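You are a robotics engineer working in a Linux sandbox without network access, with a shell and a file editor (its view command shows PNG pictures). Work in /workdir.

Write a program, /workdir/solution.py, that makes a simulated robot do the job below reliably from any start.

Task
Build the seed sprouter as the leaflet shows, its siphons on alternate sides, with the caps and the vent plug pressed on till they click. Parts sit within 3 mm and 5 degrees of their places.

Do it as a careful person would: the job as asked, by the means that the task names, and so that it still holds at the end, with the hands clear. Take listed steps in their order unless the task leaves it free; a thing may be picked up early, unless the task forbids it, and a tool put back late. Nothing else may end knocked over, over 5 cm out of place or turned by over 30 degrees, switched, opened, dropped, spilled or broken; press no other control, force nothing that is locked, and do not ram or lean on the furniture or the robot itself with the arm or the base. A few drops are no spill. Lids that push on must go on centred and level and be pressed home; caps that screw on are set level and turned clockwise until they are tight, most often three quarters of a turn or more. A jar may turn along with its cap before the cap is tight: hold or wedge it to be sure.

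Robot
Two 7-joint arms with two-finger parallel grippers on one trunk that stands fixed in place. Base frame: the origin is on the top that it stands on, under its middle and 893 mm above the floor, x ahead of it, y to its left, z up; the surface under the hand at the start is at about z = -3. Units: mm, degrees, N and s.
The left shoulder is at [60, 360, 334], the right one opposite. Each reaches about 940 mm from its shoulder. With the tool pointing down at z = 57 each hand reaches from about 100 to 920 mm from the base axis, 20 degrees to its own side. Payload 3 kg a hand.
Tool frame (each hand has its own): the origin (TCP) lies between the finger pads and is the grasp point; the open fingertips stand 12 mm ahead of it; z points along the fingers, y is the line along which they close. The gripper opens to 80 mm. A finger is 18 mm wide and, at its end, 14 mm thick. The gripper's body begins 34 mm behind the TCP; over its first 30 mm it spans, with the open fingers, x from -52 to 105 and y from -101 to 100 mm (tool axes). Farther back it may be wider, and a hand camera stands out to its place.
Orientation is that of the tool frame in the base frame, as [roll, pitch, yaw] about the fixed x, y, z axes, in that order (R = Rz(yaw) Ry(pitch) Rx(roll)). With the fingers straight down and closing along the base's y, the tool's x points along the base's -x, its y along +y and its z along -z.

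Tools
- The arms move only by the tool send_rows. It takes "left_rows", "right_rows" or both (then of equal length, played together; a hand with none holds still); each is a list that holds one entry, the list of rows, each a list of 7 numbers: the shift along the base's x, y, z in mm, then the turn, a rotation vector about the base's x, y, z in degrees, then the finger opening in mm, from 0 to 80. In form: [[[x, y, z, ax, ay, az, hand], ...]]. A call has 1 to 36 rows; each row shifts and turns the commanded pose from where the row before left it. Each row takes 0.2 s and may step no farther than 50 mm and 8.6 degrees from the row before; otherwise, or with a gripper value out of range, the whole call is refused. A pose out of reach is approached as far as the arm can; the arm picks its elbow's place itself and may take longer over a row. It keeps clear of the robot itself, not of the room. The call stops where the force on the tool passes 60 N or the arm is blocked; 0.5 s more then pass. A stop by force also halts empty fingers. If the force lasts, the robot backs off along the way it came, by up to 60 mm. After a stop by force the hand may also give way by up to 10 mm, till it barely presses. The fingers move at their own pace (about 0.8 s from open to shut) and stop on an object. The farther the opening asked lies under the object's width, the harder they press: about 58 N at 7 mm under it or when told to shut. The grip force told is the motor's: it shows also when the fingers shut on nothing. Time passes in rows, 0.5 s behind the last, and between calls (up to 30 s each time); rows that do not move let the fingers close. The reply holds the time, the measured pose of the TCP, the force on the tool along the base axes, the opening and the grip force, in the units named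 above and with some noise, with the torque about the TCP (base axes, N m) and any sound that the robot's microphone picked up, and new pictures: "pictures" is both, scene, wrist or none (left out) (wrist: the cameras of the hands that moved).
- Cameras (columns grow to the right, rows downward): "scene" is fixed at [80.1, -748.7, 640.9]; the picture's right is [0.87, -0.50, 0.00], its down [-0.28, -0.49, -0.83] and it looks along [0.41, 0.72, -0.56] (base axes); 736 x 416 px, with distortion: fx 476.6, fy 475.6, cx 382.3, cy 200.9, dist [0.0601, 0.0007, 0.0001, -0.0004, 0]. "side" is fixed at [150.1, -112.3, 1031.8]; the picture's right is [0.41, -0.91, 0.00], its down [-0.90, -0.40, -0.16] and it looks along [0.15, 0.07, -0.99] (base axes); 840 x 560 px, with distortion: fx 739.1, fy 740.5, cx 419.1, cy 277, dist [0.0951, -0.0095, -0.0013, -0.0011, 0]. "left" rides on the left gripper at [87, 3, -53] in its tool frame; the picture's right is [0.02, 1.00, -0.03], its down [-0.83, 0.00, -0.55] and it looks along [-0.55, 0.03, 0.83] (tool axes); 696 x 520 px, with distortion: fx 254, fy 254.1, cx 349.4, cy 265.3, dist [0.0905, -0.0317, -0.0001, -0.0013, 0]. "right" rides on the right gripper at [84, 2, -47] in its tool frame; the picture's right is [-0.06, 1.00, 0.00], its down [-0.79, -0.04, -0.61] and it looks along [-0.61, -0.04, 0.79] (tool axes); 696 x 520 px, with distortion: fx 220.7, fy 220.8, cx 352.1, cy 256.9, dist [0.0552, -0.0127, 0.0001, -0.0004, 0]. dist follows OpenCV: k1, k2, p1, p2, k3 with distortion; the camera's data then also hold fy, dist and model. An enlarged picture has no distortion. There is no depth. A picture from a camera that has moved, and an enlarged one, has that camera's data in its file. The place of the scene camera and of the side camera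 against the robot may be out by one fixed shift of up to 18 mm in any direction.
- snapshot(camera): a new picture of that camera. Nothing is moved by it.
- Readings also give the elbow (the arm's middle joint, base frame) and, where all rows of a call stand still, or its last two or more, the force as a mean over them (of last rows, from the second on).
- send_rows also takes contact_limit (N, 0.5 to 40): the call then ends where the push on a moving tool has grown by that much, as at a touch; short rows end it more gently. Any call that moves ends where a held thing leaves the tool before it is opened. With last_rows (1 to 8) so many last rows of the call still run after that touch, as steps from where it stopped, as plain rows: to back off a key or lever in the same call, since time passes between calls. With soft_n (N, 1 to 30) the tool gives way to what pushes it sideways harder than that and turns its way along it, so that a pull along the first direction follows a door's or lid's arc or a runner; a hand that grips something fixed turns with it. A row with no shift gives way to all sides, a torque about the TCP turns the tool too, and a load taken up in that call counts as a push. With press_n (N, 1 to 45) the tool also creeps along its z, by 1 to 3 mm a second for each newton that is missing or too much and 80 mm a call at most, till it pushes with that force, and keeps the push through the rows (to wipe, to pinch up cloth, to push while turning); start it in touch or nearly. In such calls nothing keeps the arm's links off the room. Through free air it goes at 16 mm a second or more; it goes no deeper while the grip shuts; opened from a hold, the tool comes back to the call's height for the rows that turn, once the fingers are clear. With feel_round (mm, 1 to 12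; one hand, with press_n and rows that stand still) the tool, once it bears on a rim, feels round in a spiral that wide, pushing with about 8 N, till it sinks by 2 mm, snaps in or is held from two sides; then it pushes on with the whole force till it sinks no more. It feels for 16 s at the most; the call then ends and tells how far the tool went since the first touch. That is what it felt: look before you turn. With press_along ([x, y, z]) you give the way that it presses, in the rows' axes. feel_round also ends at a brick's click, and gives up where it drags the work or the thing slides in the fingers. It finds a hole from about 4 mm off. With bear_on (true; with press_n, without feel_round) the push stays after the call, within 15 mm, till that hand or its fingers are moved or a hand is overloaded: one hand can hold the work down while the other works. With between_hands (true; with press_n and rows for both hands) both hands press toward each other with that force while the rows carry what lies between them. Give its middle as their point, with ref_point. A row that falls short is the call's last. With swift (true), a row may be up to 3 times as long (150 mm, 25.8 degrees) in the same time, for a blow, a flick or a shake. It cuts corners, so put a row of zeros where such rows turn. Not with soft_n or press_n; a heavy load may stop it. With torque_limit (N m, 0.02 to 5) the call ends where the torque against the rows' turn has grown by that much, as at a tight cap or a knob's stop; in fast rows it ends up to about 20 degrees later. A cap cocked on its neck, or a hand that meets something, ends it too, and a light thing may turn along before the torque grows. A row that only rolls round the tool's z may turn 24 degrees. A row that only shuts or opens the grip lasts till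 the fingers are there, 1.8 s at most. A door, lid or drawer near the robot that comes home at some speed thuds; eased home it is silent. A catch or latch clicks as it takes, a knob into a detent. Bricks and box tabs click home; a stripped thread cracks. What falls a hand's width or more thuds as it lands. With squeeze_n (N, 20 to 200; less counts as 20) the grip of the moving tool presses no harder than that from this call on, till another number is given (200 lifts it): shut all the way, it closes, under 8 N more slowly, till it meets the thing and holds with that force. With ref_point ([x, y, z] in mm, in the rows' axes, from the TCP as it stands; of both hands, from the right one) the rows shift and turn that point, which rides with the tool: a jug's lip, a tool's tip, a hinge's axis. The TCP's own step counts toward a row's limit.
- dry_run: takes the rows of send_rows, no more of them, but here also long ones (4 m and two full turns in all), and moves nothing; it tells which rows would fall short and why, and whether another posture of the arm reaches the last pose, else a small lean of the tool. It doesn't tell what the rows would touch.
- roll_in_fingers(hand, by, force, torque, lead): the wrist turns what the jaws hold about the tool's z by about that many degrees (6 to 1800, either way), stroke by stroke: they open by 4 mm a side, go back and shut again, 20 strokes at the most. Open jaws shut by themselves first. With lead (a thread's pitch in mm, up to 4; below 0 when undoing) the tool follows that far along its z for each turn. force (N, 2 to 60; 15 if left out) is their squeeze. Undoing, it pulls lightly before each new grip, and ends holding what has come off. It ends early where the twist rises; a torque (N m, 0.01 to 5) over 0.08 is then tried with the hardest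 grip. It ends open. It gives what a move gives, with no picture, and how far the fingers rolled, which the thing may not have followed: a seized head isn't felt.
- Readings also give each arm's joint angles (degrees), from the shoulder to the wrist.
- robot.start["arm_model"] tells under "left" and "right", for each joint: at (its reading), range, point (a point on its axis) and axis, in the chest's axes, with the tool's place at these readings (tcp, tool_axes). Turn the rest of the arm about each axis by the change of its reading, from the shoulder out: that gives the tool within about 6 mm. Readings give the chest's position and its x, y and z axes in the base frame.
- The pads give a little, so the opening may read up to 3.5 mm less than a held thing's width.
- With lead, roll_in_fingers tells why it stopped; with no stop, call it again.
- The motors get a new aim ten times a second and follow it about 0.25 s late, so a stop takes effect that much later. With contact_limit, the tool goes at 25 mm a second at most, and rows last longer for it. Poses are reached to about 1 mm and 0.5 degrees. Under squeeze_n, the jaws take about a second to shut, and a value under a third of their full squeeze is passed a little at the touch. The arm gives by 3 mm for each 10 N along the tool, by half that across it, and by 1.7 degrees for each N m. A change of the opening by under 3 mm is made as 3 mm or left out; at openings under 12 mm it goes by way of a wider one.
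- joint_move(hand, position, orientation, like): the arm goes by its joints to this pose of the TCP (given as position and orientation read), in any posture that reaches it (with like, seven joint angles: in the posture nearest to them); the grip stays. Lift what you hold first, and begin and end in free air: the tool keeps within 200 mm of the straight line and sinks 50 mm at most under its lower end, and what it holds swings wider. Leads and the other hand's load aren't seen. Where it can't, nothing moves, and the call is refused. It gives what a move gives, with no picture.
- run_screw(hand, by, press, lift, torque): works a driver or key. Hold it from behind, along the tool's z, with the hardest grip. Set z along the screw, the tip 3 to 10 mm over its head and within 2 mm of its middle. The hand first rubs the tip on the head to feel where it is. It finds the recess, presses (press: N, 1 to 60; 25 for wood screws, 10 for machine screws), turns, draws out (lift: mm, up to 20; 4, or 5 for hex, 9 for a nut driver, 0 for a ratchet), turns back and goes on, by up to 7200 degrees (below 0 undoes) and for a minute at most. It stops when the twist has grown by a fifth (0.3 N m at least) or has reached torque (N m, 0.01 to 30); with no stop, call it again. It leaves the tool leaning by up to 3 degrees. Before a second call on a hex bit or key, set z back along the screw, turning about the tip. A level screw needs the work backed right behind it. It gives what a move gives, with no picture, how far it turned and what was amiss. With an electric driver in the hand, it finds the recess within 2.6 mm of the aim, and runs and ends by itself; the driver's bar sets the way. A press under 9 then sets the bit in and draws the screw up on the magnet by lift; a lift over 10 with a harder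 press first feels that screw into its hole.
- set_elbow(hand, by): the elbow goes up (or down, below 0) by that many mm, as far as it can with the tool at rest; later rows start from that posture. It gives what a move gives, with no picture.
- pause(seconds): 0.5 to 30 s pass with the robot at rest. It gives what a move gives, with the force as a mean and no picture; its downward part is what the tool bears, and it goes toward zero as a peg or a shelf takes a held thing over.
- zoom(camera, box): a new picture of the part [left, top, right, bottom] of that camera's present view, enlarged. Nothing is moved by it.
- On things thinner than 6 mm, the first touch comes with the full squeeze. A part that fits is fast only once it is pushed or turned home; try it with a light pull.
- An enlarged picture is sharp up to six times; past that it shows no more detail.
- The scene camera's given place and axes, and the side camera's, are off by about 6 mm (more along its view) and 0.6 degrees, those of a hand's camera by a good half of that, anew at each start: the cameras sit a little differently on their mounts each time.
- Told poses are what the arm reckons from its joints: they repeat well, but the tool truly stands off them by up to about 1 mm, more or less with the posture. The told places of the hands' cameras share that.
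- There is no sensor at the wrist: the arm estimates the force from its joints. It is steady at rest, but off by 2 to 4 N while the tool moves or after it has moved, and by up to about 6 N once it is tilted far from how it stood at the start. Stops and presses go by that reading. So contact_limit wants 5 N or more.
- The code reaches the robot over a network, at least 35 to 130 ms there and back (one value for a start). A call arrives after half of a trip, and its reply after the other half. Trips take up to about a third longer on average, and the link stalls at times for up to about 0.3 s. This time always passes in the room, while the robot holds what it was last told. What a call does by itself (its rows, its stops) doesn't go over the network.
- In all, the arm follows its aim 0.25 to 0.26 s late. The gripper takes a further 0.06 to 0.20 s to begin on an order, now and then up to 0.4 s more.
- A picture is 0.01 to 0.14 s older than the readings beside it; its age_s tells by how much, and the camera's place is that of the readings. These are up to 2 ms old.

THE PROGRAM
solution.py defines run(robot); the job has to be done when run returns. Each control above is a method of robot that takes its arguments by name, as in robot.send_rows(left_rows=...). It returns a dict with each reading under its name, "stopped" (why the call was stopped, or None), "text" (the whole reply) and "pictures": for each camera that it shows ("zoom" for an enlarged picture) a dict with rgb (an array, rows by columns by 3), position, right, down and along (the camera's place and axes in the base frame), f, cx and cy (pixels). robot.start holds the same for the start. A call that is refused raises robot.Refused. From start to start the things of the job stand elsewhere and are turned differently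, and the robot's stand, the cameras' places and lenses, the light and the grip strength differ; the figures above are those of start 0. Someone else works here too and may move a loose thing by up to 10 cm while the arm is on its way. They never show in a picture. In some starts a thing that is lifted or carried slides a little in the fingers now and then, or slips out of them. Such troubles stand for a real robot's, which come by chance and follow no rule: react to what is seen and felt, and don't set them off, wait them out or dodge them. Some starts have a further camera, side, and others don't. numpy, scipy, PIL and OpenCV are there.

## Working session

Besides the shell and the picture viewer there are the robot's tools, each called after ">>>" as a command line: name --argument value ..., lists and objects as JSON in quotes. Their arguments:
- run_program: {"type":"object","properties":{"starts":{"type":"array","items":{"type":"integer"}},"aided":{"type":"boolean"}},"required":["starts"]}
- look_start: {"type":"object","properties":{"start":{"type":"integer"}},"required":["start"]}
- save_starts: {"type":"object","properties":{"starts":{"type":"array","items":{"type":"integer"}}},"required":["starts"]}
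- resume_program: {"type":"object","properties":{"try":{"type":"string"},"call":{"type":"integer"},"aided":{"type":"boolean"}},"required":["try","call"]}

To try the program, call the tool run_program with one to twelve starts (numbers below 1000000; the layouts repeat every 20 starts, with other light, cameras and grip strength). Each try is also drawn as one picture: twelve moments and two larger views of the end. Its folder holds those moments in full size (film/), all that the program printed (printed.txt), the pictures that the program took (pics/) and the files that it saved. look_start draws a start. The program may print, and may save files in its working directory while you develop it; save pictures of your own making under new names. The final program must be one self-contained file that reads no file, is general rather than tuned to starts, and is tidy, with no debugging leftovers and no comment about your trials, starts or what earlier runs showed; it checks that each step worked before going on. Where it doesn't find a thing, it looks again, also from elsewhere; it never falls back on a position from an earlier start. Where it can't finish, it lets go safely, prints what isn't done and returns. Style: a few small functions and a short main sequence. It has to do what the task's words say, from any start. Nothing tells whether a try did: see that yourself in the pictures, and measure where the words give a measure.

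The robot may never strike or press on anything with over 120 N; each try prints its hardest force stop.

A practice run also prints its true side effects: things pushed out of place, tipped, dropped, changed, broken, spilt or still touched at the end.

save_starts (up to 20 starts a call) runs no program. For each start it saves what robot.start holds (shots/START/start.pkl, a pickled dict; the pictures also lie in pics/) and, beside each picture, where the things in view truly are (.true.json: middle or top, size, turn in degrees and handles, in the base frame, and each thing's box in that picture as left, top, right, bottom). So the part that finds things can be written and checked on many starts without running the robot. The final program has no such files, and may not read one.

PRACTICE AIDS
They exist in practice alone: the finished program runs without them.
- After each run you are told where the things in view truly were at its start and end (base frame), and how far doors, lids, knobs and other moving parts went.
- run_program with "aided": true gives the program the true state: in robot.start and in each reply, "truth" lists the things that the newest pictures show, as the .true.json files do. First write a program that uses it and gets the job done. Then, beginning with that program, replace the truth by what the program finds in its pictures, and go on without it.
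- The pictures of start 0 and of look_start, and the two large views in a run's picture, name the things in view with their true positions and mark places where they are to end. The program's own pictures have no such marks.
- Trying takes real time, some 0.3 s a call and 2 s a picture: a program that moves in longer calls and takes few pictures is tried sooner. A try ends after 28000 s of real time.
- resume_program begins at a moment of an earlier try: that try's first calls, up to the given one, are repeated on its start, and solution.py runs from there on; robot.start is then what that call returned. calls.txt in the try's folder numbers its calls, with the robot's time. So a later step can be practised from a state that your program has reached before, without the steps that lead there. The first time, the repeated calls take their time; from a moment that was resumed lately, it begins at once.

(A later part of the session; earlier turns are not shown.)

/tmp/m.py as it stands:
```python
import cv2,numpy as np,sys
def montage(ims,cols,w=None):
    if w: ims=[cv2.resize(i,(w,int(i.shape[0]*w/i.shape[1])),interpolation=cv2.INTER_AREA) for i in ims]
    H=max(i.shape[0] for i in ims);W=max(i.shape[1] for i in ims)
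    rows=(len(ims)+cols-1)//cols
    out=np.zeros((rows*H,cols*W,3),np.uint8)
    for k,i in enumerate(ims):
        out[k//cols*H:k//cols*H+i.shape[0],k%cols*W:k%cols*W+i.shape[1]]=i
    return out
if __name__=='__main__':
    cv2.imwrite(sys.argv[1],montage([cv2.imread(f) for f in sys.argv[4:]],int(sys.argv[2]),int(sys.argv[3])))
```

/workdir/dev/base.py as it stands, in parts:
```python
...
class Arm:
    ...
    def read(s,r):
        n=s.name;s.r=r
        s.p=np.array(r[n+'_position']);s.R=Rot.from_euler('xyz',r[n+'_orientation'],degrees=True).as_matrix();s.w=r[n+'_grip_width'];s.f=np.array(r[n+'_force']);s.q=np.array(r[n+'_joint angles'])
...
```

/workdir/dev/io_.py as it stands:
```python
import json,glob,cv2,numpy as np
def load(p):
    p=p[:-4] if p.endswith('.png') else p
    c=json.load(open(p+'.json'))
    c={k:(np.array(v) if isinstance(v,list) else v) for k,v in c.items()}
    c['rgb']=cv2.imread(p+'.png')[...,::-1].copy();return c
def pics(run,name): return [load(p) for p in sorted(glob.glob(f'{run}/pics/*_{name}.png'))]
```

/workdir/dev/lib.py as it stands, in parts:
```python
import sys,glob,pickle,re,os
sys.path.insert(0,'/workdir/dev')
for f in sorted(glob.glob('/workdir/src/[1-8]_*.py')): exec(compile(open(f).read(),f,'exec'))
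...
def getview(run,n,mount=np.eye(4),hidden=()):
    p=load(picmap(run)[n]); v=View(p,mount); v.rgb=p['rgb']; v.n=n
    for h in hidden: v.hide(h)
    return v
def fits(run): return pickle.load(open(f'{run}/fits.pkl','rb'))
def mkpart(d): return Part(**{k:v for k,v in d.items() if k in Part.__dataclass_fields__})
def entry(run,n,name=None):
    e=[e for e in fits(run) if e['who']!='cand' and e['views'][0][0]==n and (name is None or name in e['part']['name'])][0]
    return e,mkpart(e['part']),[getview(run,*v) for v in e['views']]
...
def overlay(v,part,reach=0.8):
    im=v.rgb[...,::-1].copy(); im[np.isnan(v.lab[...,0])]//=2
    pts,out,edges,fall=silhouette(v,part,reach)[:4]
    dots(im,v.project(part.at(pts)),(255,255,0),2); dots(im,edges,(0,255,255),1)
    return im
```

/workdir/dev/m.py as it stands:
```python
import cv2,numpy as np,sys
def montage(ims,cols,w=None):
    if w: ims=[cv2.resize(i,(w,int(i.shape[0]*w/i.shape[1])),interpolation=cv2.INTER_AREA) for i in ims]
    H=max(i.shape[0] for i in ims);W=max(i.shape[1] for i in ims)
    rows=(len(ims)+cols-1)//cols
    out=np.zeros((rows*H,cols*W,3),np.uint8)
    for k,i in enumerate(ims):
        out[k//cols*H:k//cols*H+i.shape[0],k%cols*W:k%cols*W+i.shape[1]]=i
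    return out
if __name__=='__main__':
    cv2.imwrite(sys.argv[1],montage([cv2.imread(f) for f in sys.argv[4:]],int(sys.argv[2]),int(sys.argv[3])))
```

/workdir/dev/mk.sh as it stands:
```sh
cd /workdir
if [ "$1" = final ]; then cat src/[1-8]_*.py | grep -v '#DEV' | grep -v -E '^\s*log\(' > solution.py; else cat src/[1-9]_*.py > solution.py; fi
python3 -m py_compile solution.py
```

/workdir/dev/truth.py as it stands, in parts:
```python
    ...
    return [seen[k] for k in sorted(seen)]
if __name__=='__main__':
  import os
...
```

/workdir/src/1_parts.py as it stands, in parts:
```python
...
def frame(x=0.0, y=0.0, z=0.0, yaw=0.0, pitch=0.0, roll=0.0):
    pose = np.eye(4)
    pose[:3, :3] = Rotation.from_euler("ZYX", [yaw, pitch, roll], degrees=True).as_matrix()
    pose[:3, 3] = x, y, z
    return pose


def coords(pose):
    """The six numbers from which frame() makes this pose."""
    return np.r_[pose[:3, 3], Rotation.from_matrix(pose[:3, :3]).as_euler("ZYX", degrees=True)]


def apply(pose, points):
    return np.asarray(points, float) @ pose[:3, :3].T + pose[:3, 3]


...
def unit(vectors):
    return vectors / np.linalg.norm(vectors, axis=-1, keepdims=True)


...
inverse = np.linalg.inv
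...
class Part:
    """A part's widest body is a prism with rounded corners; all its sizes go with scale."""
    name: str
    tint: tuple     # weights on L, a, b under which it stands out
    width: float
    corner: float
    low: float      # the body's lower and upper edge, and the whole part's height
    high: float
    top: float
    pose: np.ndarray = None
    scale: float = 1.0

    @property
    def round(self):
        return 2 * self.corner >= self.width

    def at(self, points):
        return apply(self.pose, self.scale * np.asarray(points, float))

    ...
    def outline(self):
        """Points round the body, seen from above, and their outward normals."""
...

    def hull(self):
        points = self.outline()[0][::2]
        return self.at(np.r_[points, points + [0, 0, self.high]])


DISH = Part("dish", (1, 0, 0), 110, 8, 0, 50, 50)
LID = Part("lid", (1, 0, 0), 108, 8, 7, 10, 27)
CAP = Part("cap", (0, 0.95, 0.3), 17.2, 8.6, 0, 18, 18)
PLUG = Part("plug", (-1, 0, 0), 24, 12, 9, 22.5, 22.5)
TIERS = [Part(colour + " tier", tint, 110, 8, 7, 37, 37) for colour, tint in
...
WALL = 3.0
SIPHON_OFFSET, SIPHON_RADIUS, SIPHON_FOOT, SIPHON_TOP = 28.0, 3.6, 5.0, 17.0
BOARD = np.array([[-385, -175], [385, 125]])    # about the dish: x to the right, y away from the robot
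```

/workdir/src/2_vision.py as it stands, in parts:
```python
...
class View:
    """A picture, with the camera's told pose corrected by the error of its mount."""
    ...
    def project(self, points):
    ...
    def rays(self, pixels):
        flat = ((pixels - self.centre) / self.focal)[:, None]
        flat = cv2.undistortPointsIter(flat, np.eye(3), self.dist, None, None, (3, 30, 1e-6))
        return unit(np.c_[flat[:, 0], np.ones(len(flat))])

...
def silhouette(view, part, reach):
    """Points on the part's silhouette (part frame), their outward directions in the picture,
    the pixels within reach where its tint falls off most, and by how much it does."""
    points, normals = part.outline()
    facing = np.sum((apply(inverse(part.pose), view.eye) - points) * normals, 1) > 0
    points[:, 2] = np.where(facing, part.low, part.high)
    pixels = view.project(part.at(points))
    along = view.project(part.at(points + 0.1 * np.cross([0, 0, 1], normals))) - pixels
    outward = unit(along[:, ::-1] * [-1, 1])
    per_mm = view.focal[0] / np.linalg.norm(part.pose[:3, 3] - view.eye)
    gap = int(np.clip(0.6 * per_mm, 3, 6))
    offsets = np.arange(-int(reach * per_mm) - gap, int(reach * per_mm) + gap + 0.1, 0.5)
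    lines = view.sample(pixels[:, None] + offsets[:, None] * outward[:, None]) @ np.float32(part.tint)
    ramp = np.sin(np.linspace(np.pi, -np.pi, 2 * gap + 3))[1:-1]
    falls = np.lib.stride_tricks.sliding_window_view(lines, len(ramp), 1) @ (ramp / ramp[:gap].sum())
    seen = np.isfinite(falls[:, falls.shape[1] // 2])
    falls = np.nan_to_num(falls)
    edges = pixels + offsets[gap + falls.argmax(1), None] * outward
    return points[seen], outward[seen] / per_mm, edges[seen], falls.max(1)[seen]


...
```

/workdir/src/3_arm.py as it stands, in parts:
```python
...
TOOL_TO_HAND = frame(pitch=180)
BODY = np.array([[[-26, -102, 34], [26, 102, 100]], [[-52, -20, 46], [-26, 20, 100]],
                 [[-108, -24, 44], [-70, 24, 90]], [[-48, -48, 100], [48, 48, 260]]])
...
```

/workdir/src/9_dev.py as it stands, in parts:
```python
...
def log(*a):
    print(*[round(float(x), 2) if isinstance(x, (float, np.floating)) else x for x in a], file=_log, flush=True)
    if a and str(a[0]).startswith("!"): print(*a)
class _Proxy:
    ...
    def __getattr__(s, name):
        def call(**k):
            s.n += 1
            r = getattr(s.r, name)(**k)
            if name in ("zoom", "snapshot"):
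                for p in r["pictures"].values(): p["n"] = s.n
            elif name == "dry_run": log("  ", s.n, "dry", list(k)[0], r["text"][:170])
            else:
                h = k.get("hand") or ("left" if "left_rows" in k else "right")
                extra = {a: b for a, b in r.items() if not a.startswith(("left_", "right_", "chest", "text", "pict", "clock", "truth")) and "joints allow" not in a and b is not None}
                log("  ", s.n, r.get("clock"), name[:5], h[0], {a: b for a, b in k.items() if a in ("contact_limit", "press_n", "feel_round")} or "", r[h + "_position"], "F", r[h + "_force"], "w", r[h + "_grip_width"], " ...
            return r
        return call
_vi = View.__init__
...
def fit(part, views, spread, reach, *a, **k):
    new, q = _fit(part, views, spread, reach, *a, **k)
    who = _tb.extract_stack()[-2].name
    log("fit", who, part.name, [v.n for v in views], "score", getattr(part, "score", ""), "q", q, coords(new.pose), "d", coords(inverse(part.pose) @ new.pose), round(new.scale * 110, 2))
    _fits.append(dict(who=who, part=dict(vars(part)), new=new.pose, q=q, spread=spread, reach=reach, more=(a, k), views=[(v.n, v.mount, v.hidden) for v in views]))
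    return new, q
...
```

>>> resume_program --try "009_start13" --call 39

```text
start 13: the program ran to its end; ended at 113 s after 36 calls; force stops 0; side effects: none; picture: runs/010_start13/film.png
truly, at the start (base frame, mm): sprouting tier middle [333.0, 255.0, 19.0], turned 103.0 degrees; sprouting tier middle [413.0, -338.0, 19.0], turned 62.0 degrees; sprouting tier middle [352.0, 113.0, 19.0], turned 110.0 degrees; sprouter lid middle [375.0, -199.0, 14.0], turned 97.0 degrees; siphon cap middle [210.0, 150.0, 9.0], turned -58.0 degrees; siphon cap middle [229.0, 76.0, 9.0], turned 119.0 degrees; siphon cap middle [251.0, -220.0, 9.0], turned 121.0 degrees; vent plug middle [257.0, -369.0, 12.0], turned -170.0 degrees; sprouter leaflet middle [551.0, 54.0, 119.0], turned -83.0 degrees; misting bottle trigger middle [203.0, 500.0, 177.0], turned to -0.0 degrees (shut 0.0, open 20.0); drip dish middle [341.0, -45.0, 25.0], turned -83.0 degrees; sprouter kit board middle [312.0, -49.0, 2.0], turned -83.0 degrees
truly, at the end (base frame, mm): sprouting tier middle [333.0, 255.0, 19.0], turned 103.0 degrees; sprouting tier middle [413.0, -338.0, 19.0], turned 62.0 degrees; sprouting tier middle [352.0, 113.0, 19.0], turned 110.0 degrees; sprouter lid middle [375.0, -199.0, 14.0], turned 97.0 degrees; siphon cap middle [210.0, 150.0, 9.0], turned -58.0 degrees; siphon cap middle [229.0, 76.0, 9.0], turned 119.0 degrees; siphon cap middle [251.0, -220.0, 9.0], turned 121.0 degrees; vent plug middle [257.0, -369.0, 12.0], turned -170.0 degrees; drip dish middle [341.0, -45.0, 25.0], turned -83.0 degrees; sprouter kit board middle [312.0, -49.0, 2.0], turned -83.0 degrees; sprouter leaflet middle [551.0, 54.0, 119.0], turned -83.0 degrees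; misting bottle trigger middle [203.0, 500.0, 177.0], turned to -0.0 degrees (shut 0.0, open 20.0); misting bottle middle [173.0, 501.0, 107.0], turned 177.0 degrees
truly, parts that move: misting bottle trigger turns from 0 (shut) to 20 (open) degrees: -0 at the start, -0 to -0 on the way, -0 at the end
no cap 90 -10
cap 120 35 6
no cap 180 0
no plug -90 -12
no plug 90 -10
plug 0 30 12
siphon 0 0 15
siphon 90 0 18
siphon 0 35 21
siphon -90 0 24
lid 0 -15 27
28
lid -90 -15 31
32
lid 0 35 35
36
```

```bash
cd /workdir && ls runs/010_start13/pics/*.png | tr '\n' ' '; python3 dev/m.py /tmp/o.png 4 480 $(ls runs/010_start13/pics/*zoom.png)
```

```text
runs/010_start13/pics/051_left.png runs/010_start13/pics/052_right.png runs/010_start13/pics/057_zoom.png runs/010_start13/pics/064_zoom.png runs/010_start13/pics/067_zoom.png runs/010_start13/pics/071_zoom.png runs/010_start13/pics/074_zoom.png runs/010_start13/pics/078_zoom.png runs/010_start13/pics/081_zoom.png runs/010_start13/pics/082_zoom.png runs/010_start13/pics/086_zoom.png runs/010_start13/pics/087_zoom.png runs/010_start13/pics/090_zoom.png runs/010_start13/pics/091_zoom.png 
```

View /tmp/o.png

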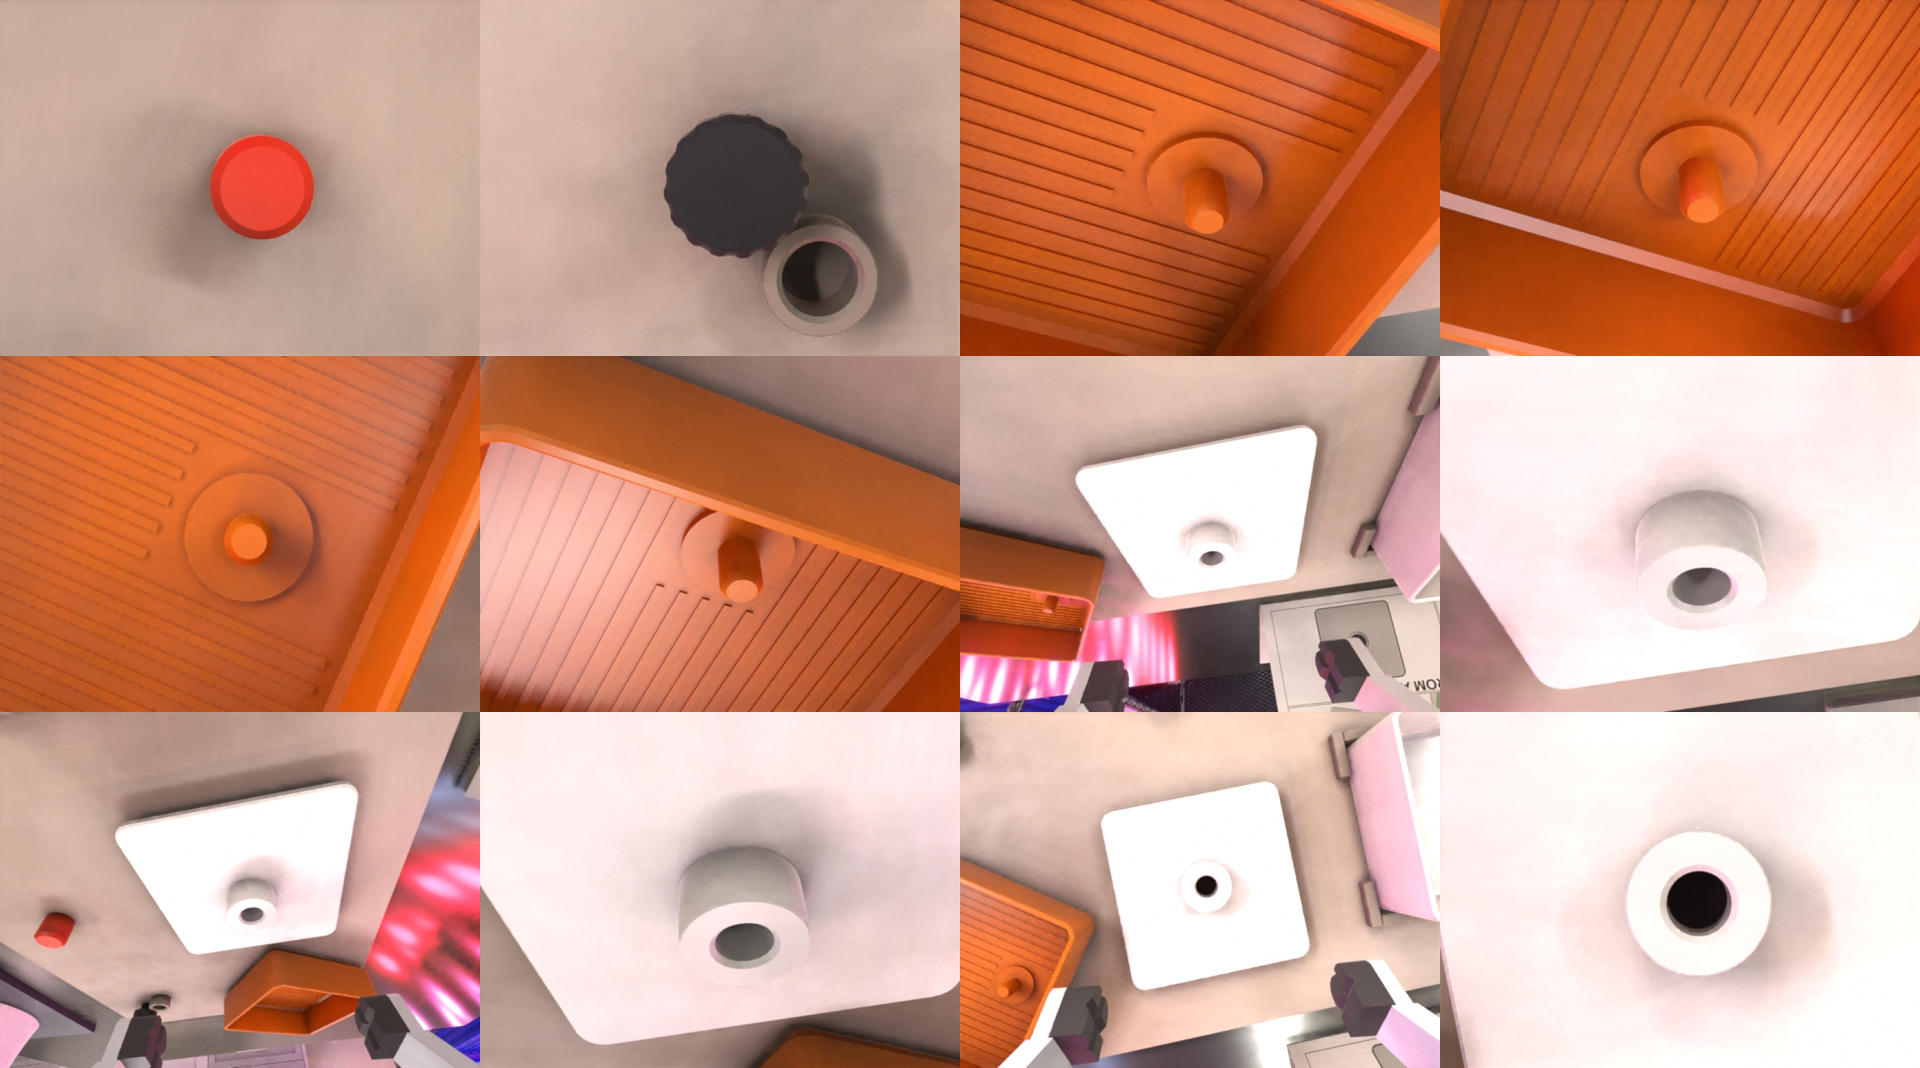

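```bash
cd /workdir && cat > dev/meas.py <<'EOF'
import sys; sys.path.insert(0,'/workdir/dev')
from lib import *
from scipy.optimize import minimize
M=frame(-2.79,-1.78,-4.09,-0.2,0.07,0.16)
fs=sorted(glob.glob('runs/010_start13/pics/*zoom.png'))
V=[]
for f in fs:
    p=load(f); v=View(p,M); v.rgb=p['rgb']; V.append(v)
k=696/480
def px(i,x,y): return np.array([[(x-480*(i%4))*k,(y-356*(i//4))*k]])
def tri(*obs):
    A=np.zeros((3,3));b=np.zeros(3)
    for i,x,y in obs:
        d=V[i].pose[:3,:3]@V[i].rays(px(i,x,y))[0]; P=np.eye(3)-np.outer(d,d); A+=P; b+=P@V[i].eye
    X=np.linalg.solve(A,b)
    return X,[np.round(V[i].project(X)-px(i,x,y)[0],1) for i,x,y in obs]
if __name__=='__main__':
  print([v.rgb.shape for v in V][:2])
  print('peg top',tri((2,1208,221),(3,1702,210),(4,249,541),(5,741,590)))
  print('disc',tri((2,1206,185),(3,1699,174),(4,249,538)))
  print('collar',tri((7,1702,586),(9,745,940),(11,1699,902)))
  for i,d,w in ((4,(0,0,0),[129,45,34]),):
    for z,w in ((5,129),(17,45),(19,34)):
        depth=apply(inverse(V[i].pose),[426,-311,z])[2]; print(z,w*k*depth/V[i].focal[0])
  for i,c,ws in ((0,[250.5,-219.8,17],(103,84)),(1,[256,-368,22],(144,136)),(11,[374.5,-199.5,27],(143,77,64,57))):
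    depth=apply(inverse(V[i].pose),c)[2]; print(i,[round(w*k*depth/V[i].focal[0],2) for w in ws])
  lid=replace(LID,pose=frame(374.5,-199.5,0,97),scale=108/110)
  l,q=fit(lid,[V[6],V[8],V[10]],[3,3,3,3,0,0,0.05],5); print(coords(l.pose),l.scale*108,q)
  cv2.imwrite('/tmp/o.png',montage([overlay(V[i],l) for i in (6,8)],2))
EOF
python3 dev/meas.py
```

```text
[(517, 696, 3), (517, 696, 3)]
peg top (array([ 424.24, -315.28,   19.74]), [array([ 0.4, -0.2]), array([ 2.8, -0.8]), array([0.5, 2.5]), array([0.7, 0.3])])
disc (array([ 424.27, -315.24,    9.91]), [array([-0.4, -0.1]), array([ 0.8, -0. ]), array([0.5, 1. ])])
collar (array([ 374.93, -199.19,   24.67]), [array([-0.4, -0.2]), array([-3.2,  0.3]), array([0.8, 3.6])])
5 22.385838256582062
17 7.235713439933617
19 5.394790166530902
0 [np.float64(16.42), np.float64(13.39)]
1 [np.float64(23.06), np.float64(21.78)]
11 [np.float64(26.93), np.float64(14.5), np.float64(12.05), np.float64(10.73)]
[ 374.66 -199.25   -0.17   97.06   -0.     -0.  ] 108.31522804811685 0.9857142857142858
```

View /tmp/o.png

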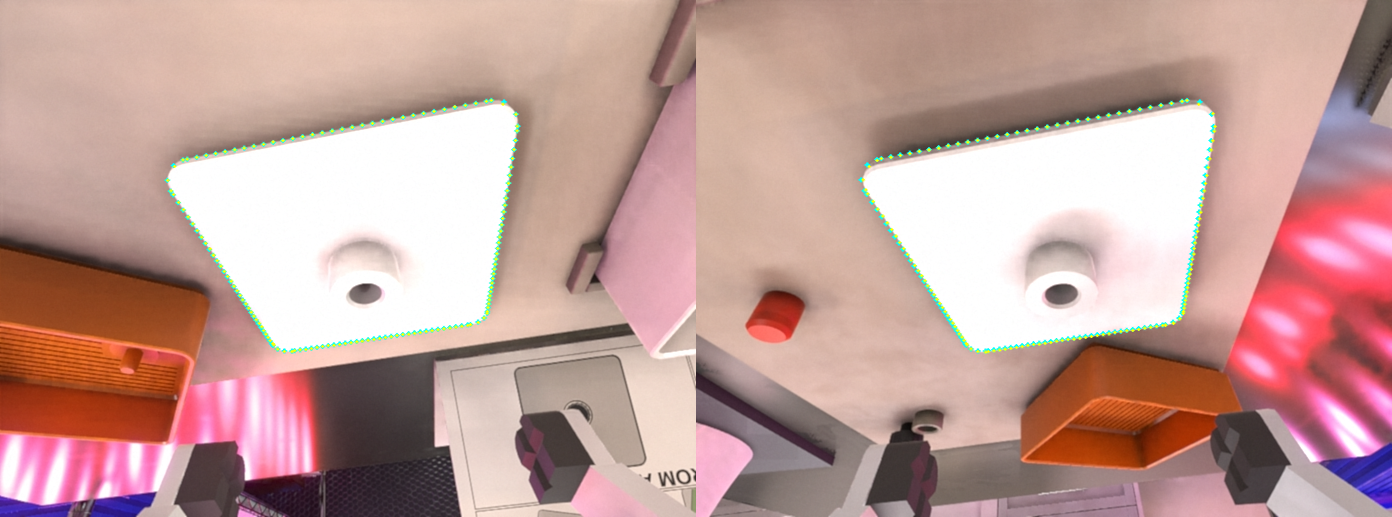

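```bash
cd /workdir && python3 - <<'EOF'
import sys; sys.path.insert(0,'/workdir/dev')
from meas import *
run='runs/009_start13'
e,p,vs=entry(run,116)
def res(part,views):
    r=[]
    for v in views:
        pts,out,edges,f=silhouette(v,part,1.5); r+=list(np.sum((v.project(part.at(pts))-edges)*out,1))
    return np.sqrt(np.mean(np.square(r)))
for w in (16.6,16.9,17.2):
  for h in (15,15.5,16,16.5):
    k=replace(p,width=w,corner=w/2,high=h)
    a,q=fit(k,vs,[3,3,0,0,0,0,0],4); b,q2=fit(replace(k,pose=frame(250.5,-219.8,-0.2)),[V[0]],[3,3,0,0,0,0,0],4); c,q3=fit(b,[V[8]],[3,3,0,0,0,0,0],4)
    print(w,h,round(res(a,vs),2),round(res(b,[V[0]]),2),round(res(c,[V[8]]),2),coords(b.pose)[:2],coords(c.pose)[:2])
e,p,vs=entry(run,105)
for w in (22.5,23,23.5):
  for lo in (8,9,10,11,12):
    k=replace(p,width=w,corner=w/2,low=lo)
    a,q=fit(k,vs,[3,3,0,0,0,0,0],4); b,q2=fit(a,[V[1]],[3,3,0,0,0,0,0],4)
    print(w,lo,round(res(a,vs),2),round(res(b,[V[1]]),2),q,q2,coords(a.pose)[:2],coords(b.pose)[:2])
EOF
ls runs/00[3-7]*/pics/*zoom.png | wc -l; python3 dev/m.py /tmp/o.png 8 240 $(ls runs/00[2-7]*/pics/*zoom.png | head -64); ls runs/00[2-7]*/pics/*zoom.png | head -64 | sed 's|runs/||;s|/pics||;s|_zoom.png||' | paste - - - - - - - -
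```

```text
16.6 15 0.53 0.29 1.03 [ 250.38 -220.08] [ 250.01 -220.82]
16.6 15.5 0.32 0.25 0.7 [ 250.45 -220.13] [ 249.86 -220.85]
16.6 16 0.15 0.22 0.43 [ 250.49 -220.16] [ 249.98 -220.82]
16.6 16.5 0.11 0.18 0.31 [ 250.53 -220.2 ] [ 249.99 -220.85]
16.9 15 0.32 0.13 0.92 [ 250.45 -220.14] [ 249.79 -220.95]
16.9 15.5 0.17 0.1 0.6 [ 250.49 -220.16] [ 249.79 -220.95]
16.9 16 0.05 0.08 0.39 [ 250.53 -220.2 ] [ 249.89 -221.03]
16.9 16.5 0.18 0.07 0.42 [ 250.57 -220.23] [ 249.97 -221.  ]
17.2 15 0.18 0.07 0.8 [ 250.49 -220.17] [ 249.65 -221.09]
17.2 15.5 0.11 0.1 0.57 [ 250.54 -220.2 ] [ 249.77 -221.15]
17.2 16 0.18 0.13 0.46 [ 250.57 -220.23] [ 249.85 -221.19]
17.2 16.5 0.31 0.16 0.6 [ 250.62 -220.26] [ 250.18 -221.14]
22.5 8 0.61 0.55 0.953125 0.828125 [ 255.72 -368.61] [ 255.88 -369.17]
22.5 9 0.58 0.51 0.9375 0.8125 [ 255.83 -368.47] [ 255.84 -369.16]
22.5 10 0.65 0.51 0.8125 0.796875 [ 255.86 -368.48] [ 255.82 -369.16]
22.5 11 0.64 0.53 0.703125 0.796875 [ 255.75 -368.49] [ 255.8  -369.17]
22.5 12 0.79 0.54 0.625 0.765625 [ 255.7  -368.56] [ 255.77 -369.19]
23 8 0.48 0.4 0.984375 0.984375 [ 255.68 -368.57] [ 255.97 -368.91]
23 9 0.57 0.43 0.984375 0.96875 [ 255.82 -368.47] [ 255.93 -368.92]
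23 10 0.61 0.43 0.984375 0.984375 [ 255.93 -368.31] [ 255.9  -368.93]
23 11 0.56 0.45 0.96875 0.96875 [ 256.04 -368.23] [ 255.85 -368.96]
23 12 0.52 0.46 0.859375 0.96875 [ 256.01 -368.2 ] [ 255.83 -368.98]
23.5 8 0.61 0.41 0.828125 0.875 [ 255.88 -368.39] [ 256.04 -368.87]
23.5 9 0.6 0.4 0.953125 0.875 [ 255.82 -368.44] [ 256.02 -368.89]
23.5 10 0.53 0.4 0.984375 0.875 [ 255.91 -368.38] [ 256.04 -368.87]
23.5 11 0.53 0.39 0.96875 0.875 [ 256.03 -368.23] [ 256.02 -368.87]
23.5 12 0.51 0.39 0.984375 0.875 [ 256.17 -368.12] [ 256.01 -368.87]
18
003_start13/001	003_start13/002	003_start13/003	003_start13/004	003_start13/005	003_start13/006	003_start13/007	003_start13/008
003_start13/009	005_start13/012	005_start13/015	005_start13/028	005_start13/029	005_start13/051	005_start13/052	005_start13/063
005_start13/071	005_start13/076						
```

View /tmp/o.png

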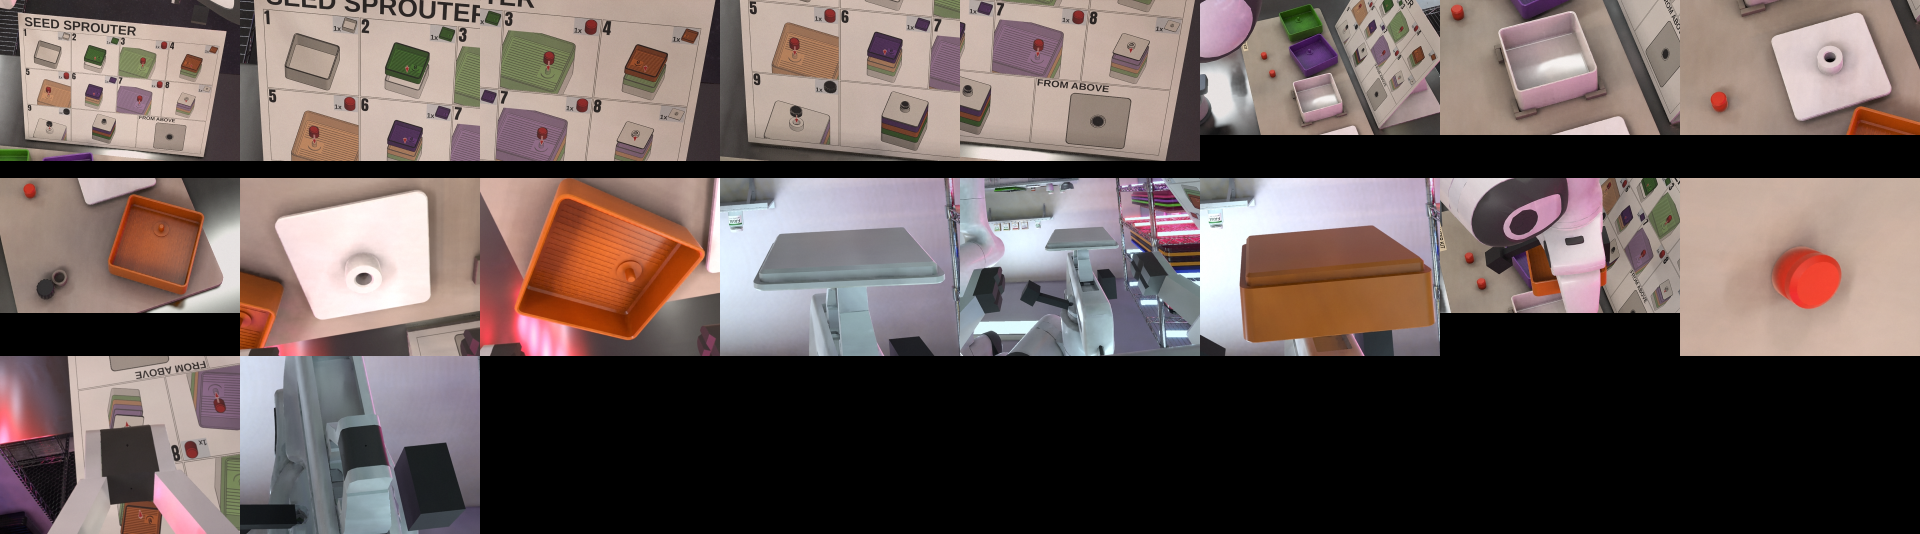

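```bash
cd /workdir && python3 - <<'EOF'
import re
s=open('src/1_parts.py').read()
s=s.replace('LID = Part("lid", (1, 0, 0), 108, 8, 7, 10, 27)','LID = Part("lid", (1, 0, 0), 110, 8, 7, 10, 26)')
s=s.replace('17.2, 8.6, 0, 18, 18','17, 8.5, 0, 16, 18').replace('24, 12, 9, 22.5, 22.5','23.2, 11.6, 9, 22.5, 22.5')
s=s.replace('28.0, 3.6, 5.0, 17.0','26.0, 3.6, 10.0, 20.0')
open('src/1_parts.py','w').write(s)
s=open('src/9_dev.py').read()
s=s.replace('''np.int32(r[h + "_joint angles"]), extra or "")''','''np.int32(r[h + "_joint angles"]), extra or "")
                if "press_n" in k or "contact_limit" in k: log("      TEXT", " | ".join(l for l in r["text"].split("\\n") if not l.startswith(("left_", "right_", "chest", "clock"))))''')
open('src/9_dev.py','w').write(s)
EOF
sh dev/mk.sh
```

```text
(no output)
```

>>> run_program --starts '[13]'

```text
start 13: the program ran to its end; ended at 245 s after 158 calls; force stops 0; side effects: none; picture: runs/011_start13/film.png
truly, at the start (base frame, mm): sprouting tier middle [333.0, 255.0, 19.0], turned 103.0 degrees; sprouting tier middle [413.0, -338.0, 19.0], turned 62.0 degrees; sprouting tier middle [352.0, 113.0, 19.0], turned 110.0 degrees; sprouter lid middle [375.0, -199.0, 14.0], turned 97.0 degrees; siphon cap middle [210.0, 150.0, 9.0], turned -58.0 degrees; siphon cap middle [229.0, 76.0, 9.0], turned 119.0 degrees; siphon cap middle [251.0, -220.0, 9.0], turned 121.0 degrees; vent plug middle [257.0, -369.0, 12.0], turned -170.0 degrees; sprouter leaflet middle [551.0, 54.0, 119.0], turned -83.0 degrees; misting bottle trigger middle [203.0, 500.0, 177.0], turned to -0.0 degrees (shut 0.0, open 20.0); drip dish middle [341.0, -45.0, 25.0], turned -83.0 degrees; sprouter kit board middle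 [312.0, -49.0, 2.0], turned -83.0 degrees
truly, at the end (base frame, mm): sprouting tier middle [343.0, -47.0, 61.0], turned -83.0 degrees; sprouting tier middle [372.0, -341.0, 19.0], turned 62.0 degrees; sprouting tier middle [352.0, 113.0, 19.0], turned 110.0 degrees; sprouter lid middle [375.0, -200.0, 14.0], turned 97.0 degrees; siphon cap middle [347.0, -72.0, 61.0], turned 21.0 degrees; siphon cap middle [229.0, 76.0, 9.0], turned 119.0 degrees; siphon cap middle [251.0, -220.0, 9.0], turned 121.0 degrees; vent plug middle [257.0, -369.0, 12.0], turned -170.0 degrees; drip dish middle [343.0, -46.0, 25.0], turned -83.0 degrees; sprouter kit board middle [312.0, -49.0, 2.0], turned -83.0 degrees; misting bottle trigger middle [203.0, 500.0, 177.0], turned to -0.0 degrees (shut 0.0, open 20.0); sprouter leaflet middle [551.0, 54.0, 119.0], turned -83.0 degrees; misting bottle middle [173.0, 501.0, 107.0], turned 177.0 degrees
truly, parts that move: misting bottle trigger turns from 0 (shut) to 20 (open) degrees: -0 at the start, -0 to -0 on the way, -0 at the end
! Traceback (most recent call last):
  File "solution.py", line 685, in run
    try: _run(_Proxy(robot))
         ~~~~^^^^^^^^^^^^^^^
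  File "solution.py", line 631, in run
    base = bench.bring(kind.name, base, frame(0, 0, (base.top - kind.low) * bench.scale, 180 * (level > 0)))
  File "solution.py", line 593, in bring
    held = self.take(arm, part, hold)
  File "solution.py", line 570, in take
    raise Trouble(f"the {part.name} is no longer where it was")
<run_path>.Trouble: the orange tier is no longer where it was
```

```bash
cd /workdir && grep -n "fit take cap" runs/011_start13/log.txt | head -1 | cut -d: -f1 | xargs -I{} sh -c 'sed -n "{},+26p" runs/011_start13/log.txt' | cut -c1-900
```

```text
fit take cap [112] score  q 0.98 [209.18 149.82  -0.2  -82.91   0.    -0.  ] d [ 0.27 -0.35 -0.   -0.    0.    0.  ] 108.0
   113 176.2 send_ r  [209.7, 149.3, 72.8] F [1.0, 1.5, -0.7] w 32.8 q [ 33  30  37 128 -36  31  82] 
   114 177.2 send_ r  [209.8, 149.9, 47.2] F [0.2, 1.0, -0.9] w 32.8 q [ 35  34  35 127 -41  29  85] 
   115 179.2 send_ r {'contact_limit': 12} [209.6, 149.2, 12.4] F [1.6, 1.4, -0.7] w 32.8 q [ 38  38  30 125 -44  27  87] 
      TEXT right joints allow a turn about the tool's z of: [100.0, -310.0]
   116 180.6 send_ r  [209.6, 149.2, 12.5] F [1.6, 1.4, -0.3] w 15.5 q [ 38  38  30 125 -44  26  87] 
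fit take cap [117] score  q 0.5 [210.12 149.48  -0.1  -82.91   0.01  -0.01] d [ 0.46  0.9   0.1   0.    0.01 -0.01] 108.0
   118 182.2 send_ r  [209.8, 149.5, 32.2] F [1.0, 1.2, 0.1] w 15.5 q [ 36  36  32 126 -42  28  86] 
   119 186.6 send_ r  [344.3, -70.2, 123.4] F [0.7, 0.6, -1.7] w 15.5 q [-42  15  82 153 -32  27 -27] 
fit bring cap [120] score  q 1.0 [344.71 -71.96 113.13  -3.11   0.84   3.74] d [ 0.7  -2.31  2.34  0.    0.92  3.63] 108.0
   121 188.5 send_ r  [344.3, -69.7, 81.1] F [0.9, 0.2, -0.9] w 15.5 q [-20  20  57 151 -45  23 -18] 
   122 190.1 send_ r {'contact_limit': 10} [343.9, -70.5, 64.9] F [0.6, 1.4, -0.1] w 15.5 q [-15  22  51 150 -50  22 -14] {'stopped': "stopped in row 4 (right hand): the force on the tool changed by as much as was asked; the commanded pose now lies on the row's line, as far along as the tool got", 'heard': 'snap', 'stopped in row 4 (right hand)': "the force on the tool changed by as much as was asked; the commanded pose now lies on the row's line, as far along as the tool got"}
      TEXT right joints allow a turn about the tool's z of: [220.0, -210.0] | heard: snap | stopped in row 4 (right hand): the force on the tool changed by as much as was asked; the commanded pose now lies on the row's line, as far along as the tool got
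gap [ 0.65 -0.6   0.36 -0.42  0.02  0.09]
   124 199.5 send_ r {'press_n': 45, 'feel_round': 3} [346.1, -71.6, 64.9] F [-3.4, -3.6, 12.1] w 15.5 q [-15  22  50 150 -50  22 -15] {'stopped': 'stopped in row 10 (right hand): it sank and bears again, or is held from two sides; the commanded pose is now the measured one', 'the right tool went since the first touch': [1.9, -1.3, -0.1], 'stopped in row 10 (right hand)': 'it sank and bears again, or is held from two sides; the commanded pose is now the measured one'}
      TEXT right joints allow a turn about the tool's z of: [220.0, -210.0] | the right tool went since the first touch: [1.9, -1.3, -0.1] | stopped in row 10 (right hand): it sank and bears again, or is held from two sides; the commanded pose is now the measured one
pressed [ 2.92 -1.57  0.37 -0.32 -0.06  0.2 ]
   125 201.4 send_ r  [346.0, -71.6, 64.9] F [0.4, 0.6, -0.4] w 27.4 q [-15  22  50 150 -50  22 -15] 
   126 203.0 send_ r  [345.4, -71.4, 124.6] F [1.7, 2.0, -1.6] w 27.4 q [-42  12  82 154 -27  26 -31] 
   127 206.6 send_ r  [381.8, -52.8, 153.4] F [0.2, 1.8, -2.5] w 27.4 q [-11  28  53 122 -10  74  27] 
   128 208.2 send_ r  [381.8, -52.8, 153.3] F [0.2, 1.8, -2.5] w 79.9 q [-11  28  53 122 -10  74  27] 
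fit inspect cap [129] score  q 1.0 [345.43 -71.83  53.73  -2.69   0.26   0.32] d [ 2.45 -2.43  1.8  -0.    0.26  0.32] 108.0
RESULT cap right [ 2.45 -2.43  1.8  -0.    0.26  0.32] 1.0
   130 211.9 send_ r  [469.3, -470.1, 398.7] F [0.6, 0.8, -1.5] w 79.9 q [-42 -26  23 133  10  71 -24] 
   131 213.5 joint r  [469.4, -469.8, 400.3] F [1.0, 1.1, -1.4] w 79.9 q [-15 -24   0 133   0  70 -15] 
   132 217.1 send_ l  [344.9, 156.6, 307.6] F [-0.7, 0.3, 1.7] w 79.9 q [  3 -12  26 132  10  93   6] 
fit survey purple tier [134] score 0.7 q 0.97 [352.11 113.15  -0.2  -69.55  -0.    -0.  ] d [-1.23 -0.65 -0.    1.36 -0.   -0.  ] 108.0
```

```bash
cd /workdir && cat > dev/ov.py <<'EOF'
import sys; sys.path.insert(0,'/workdir/dev')
from lib import *
run=glob.glob('/workdir/runs/'+sys.argv[1])[0]; ims=[]
for n in map(int,sys.argv[4:]):
    try: e,p,vs=entry(run,n); im=overlay(vs[0],replace(p,pose=e['new']))
    except IndexError: im=getview(run,n).rgb[...,::-1].copy()
    cv2.putText(im,str(n),(5,30),0,1,(255,255,0),2); ims.append(im)
cv2.imwrite('/tmp/o.png',montage(ims,int(sys.argv[2]),int(sys.argv[3])))
EOF
python3 dev/ov.py 011_start13 4 480 112 117 120 123
```

```text
(no output)
```

View /tmp/o.png

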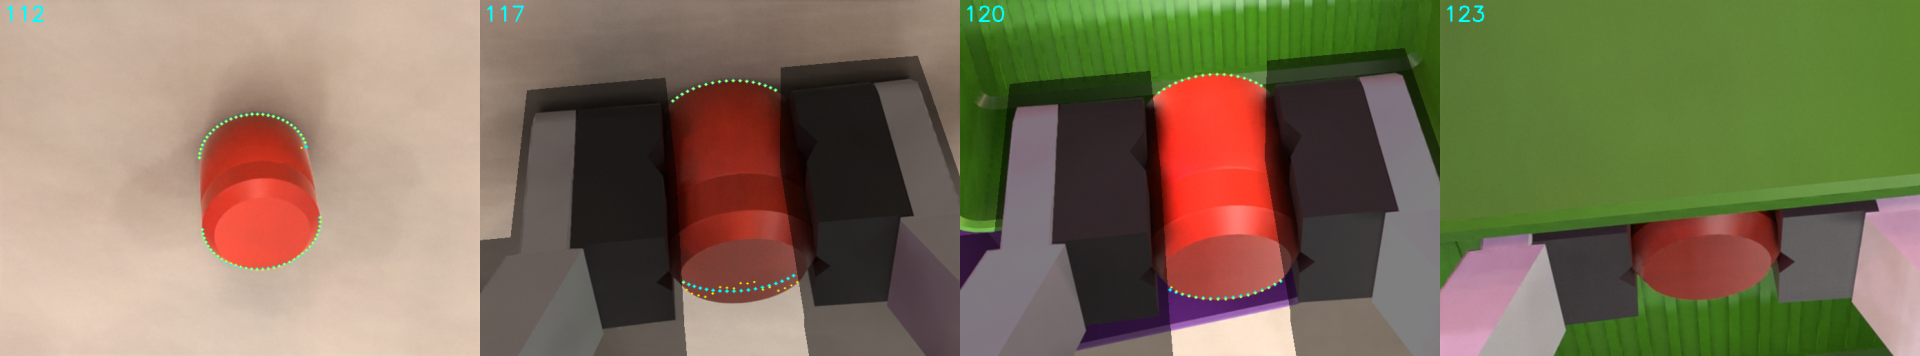

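```bash
cd /workdir && python3 - <<'EOF'
s=open('src/1_parts.py').read()
s=s.replace('''    top: float
    pose''','''    top: float
    bevel: float = 0.0
    pose''')
s=s.replace('''    def hull(self):
        points = self.outline()[0][::2]
        return self.at(np.r_[points, points + [0, 0, self.high]])
''','''    def body(self):
        points, normals = self.outline()
        upper = points + [0, 0, self.high]
        return np.r_[points + [0, 0, self.low], upper, upper + self.bevel * ([0, 0, 1] - normals)]

    def hull(self):
        return self.at(np.r_[self.outline()[0], self.body()][::3])
''')
s=s.replace('17, 8.5, 0, 16, 18)','17, 8.5, 0, 15.8, 18, 1.8)')
open('src/1_parts.py','w').write(s)
s=open('src/2_vision.py').read()
a=s.index('    points, normals = part.outline()\n    facing'); b=s.index('    per_mm = ')
s=s[:a]+'''    body = part.body()
    corners = body[cv2.convexHull(np.float32(view.project(part.at(body))), returnPoints=False)[:, 0]]
    way = np.cumsum(np.linalg.norm(corners - np.roll(corners, 1, 0), axis=1))
    spots = np.linspace(0, way[-1], 64 if part.round else 144, endpoint=False)
    points = np.transpose([np.interp(spots, way, axis, period=way[-1]) for axis in corners.T])
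    pixels = view.project(part.at(points))
    outward = unit((np.roll(pixels, -1, 0) - np.roll(pixels, 1, 0))[:, ::-1] * [1, -1])
'''+s[b:]
open('src/2_vision.py','w').write(s)
s=open('src/3_arm.py').read()
s=s.replace('[[-52, -20, 46], [-26, 20, 100]]','[[26, -20, 46], [52, 20, 100]]')
open('src/3_arm.py','w').write(s)
EOF
python3 - <<'EOF'
import sys; sys.path.insert(0,'/workdir/dev')
from lib import *
run='/workdir/runs/011_start13'
def res(part,views):
    r=[]
    for v in views:
        pts,out,edges,f=silhouette(v,part,1.5); r+=list(np.sum((v.project(part.at(pts))-edges)*out,1))
    return round(np.sqrt(np.mean(np.square(r))),2)
E=[entry(run,n) for n in (112,117,120)]
for w,h,b in ((17,15.8,1.8),(17,15.5,1.8),(17,15.8,2.2),(17,15.5,2.2),(17,16,1.8),(17,16,2.2)):
    o=[]
    for e,p,vs in E:
        k=replace(p,width=w,corner=w/2,high=h,bevel=b)
        a,q=fit(k,vs,e['spread'],e['reach']); o+=[res(a,vs),coords(inverse(p.pose)@a.pose)]
    print(w,h,b,*o)
for e in fits(run):
    if e['who']=='survey' and e['views'][0][0]<70:
        p=mkpart(e['part']); vs=[getview(run,*v) for v in e['views']]
        if p.name=='cap': p=replace(p,high=15.8,bevel=1.8)
        a,q=fit(p,vs,e['spread'],e['reach']); print(p.name,round(e['part']['score'],2),round(e['q'],2),round(q,2),coords(a.pose)[:4])
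EOF
```

```text
17 15.8 1.8 0.11 [ 0.26 -0.3   0.   -0.   -0.   -0.  ] 0.39 [ 0.49  0.83  0.18  0.    0.01 -0.  ] 0.04 [ 0.58 -1.45  1.34  0.    0.3   0.94]
17 15.5 1.8 0.16 [ 0.25 -0.21  0.   -0.   -0.   -0.  ] 0.69 [ 0.45  0.88  0.1   0.    0.01 -0.01] 0.05 [ 0.72 -2.14  1.96  0.    0.43  1.54]
17 15.8 2.2 0.11 [ 0.26 -0.3   0.   -0.   -0.   -0.  ] 0.19 [0.53 0.73 0.31 0.   0.01 0.01] 0.08 [ 0.53 -1.1   0.99  0.    0.2   0.33]
17 15.5 2.2 0.16 [ 0.25 -0.21  0.   -0.   -0.   -0.  ] 0.6 [ 0.47  0.86  0.11  0.    0.01 -0.01] 0.08 [ 0.66 -1.84  1.63  0.    0.3   0.83]
17 16 1.8 0.09 [ 0.27 -0.36  0.   -0.   -0.    0.  ] 0.14 [ 0.56  0.74  0.33 -0.    0.01  0.01] 0.04 [ 0.47 -0.97  0.93  0.    0.23  0.6 ]
17 16 2.2 0.09 [ 0.27 -0.36  0.   -0.   -0.    0.  ] 0.1 [ 0.5   0.77  0.23  0.    0.01 -0.  ] 0.07 [ 0.4  -0.64  0.58 -0.    0.18 -0.04]
green tier 0.6 0.77 0.77 [333.12 255.79  -0.2  -77.19]
purple tier 0.68 0.81 0.85 [352.4  113.07  -0.2  -69.5 ]
lid 0.48 0.33 0.32 [194.26 253.9   -0.2  -82.78]
cap 0.78 0.7 0.81 [209.52 149.81  -0.2  -82.82]
cap 0.77 0.72 0.8 [228.45  76.07  -0.2  -82.15]
plug 0.42 0.34 0.38 [284.03 292.79  -0.2  -83.09]
orange tier 0.66 1.0 0.99 [ 411.8  -337.58   -0.2   -28.13]
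lid 0.92 1.0 1.0 [ 374.18 -198.7    -0.2   -82.88]
lid 0.44 0.46 0.44 [ 270.84 -371.22   -0.2   -82.84]
cap 0.79 0.73 0.83 [ 249.56 -219.24   -0.2   -83.42]
cap 0.41 0.33 0.38 [ 481.18 -320.98   -0.2   -82.89]
plug 0.51 0.98 0.98 [ 255.87 -368.64   -0.2   -82.59]
```

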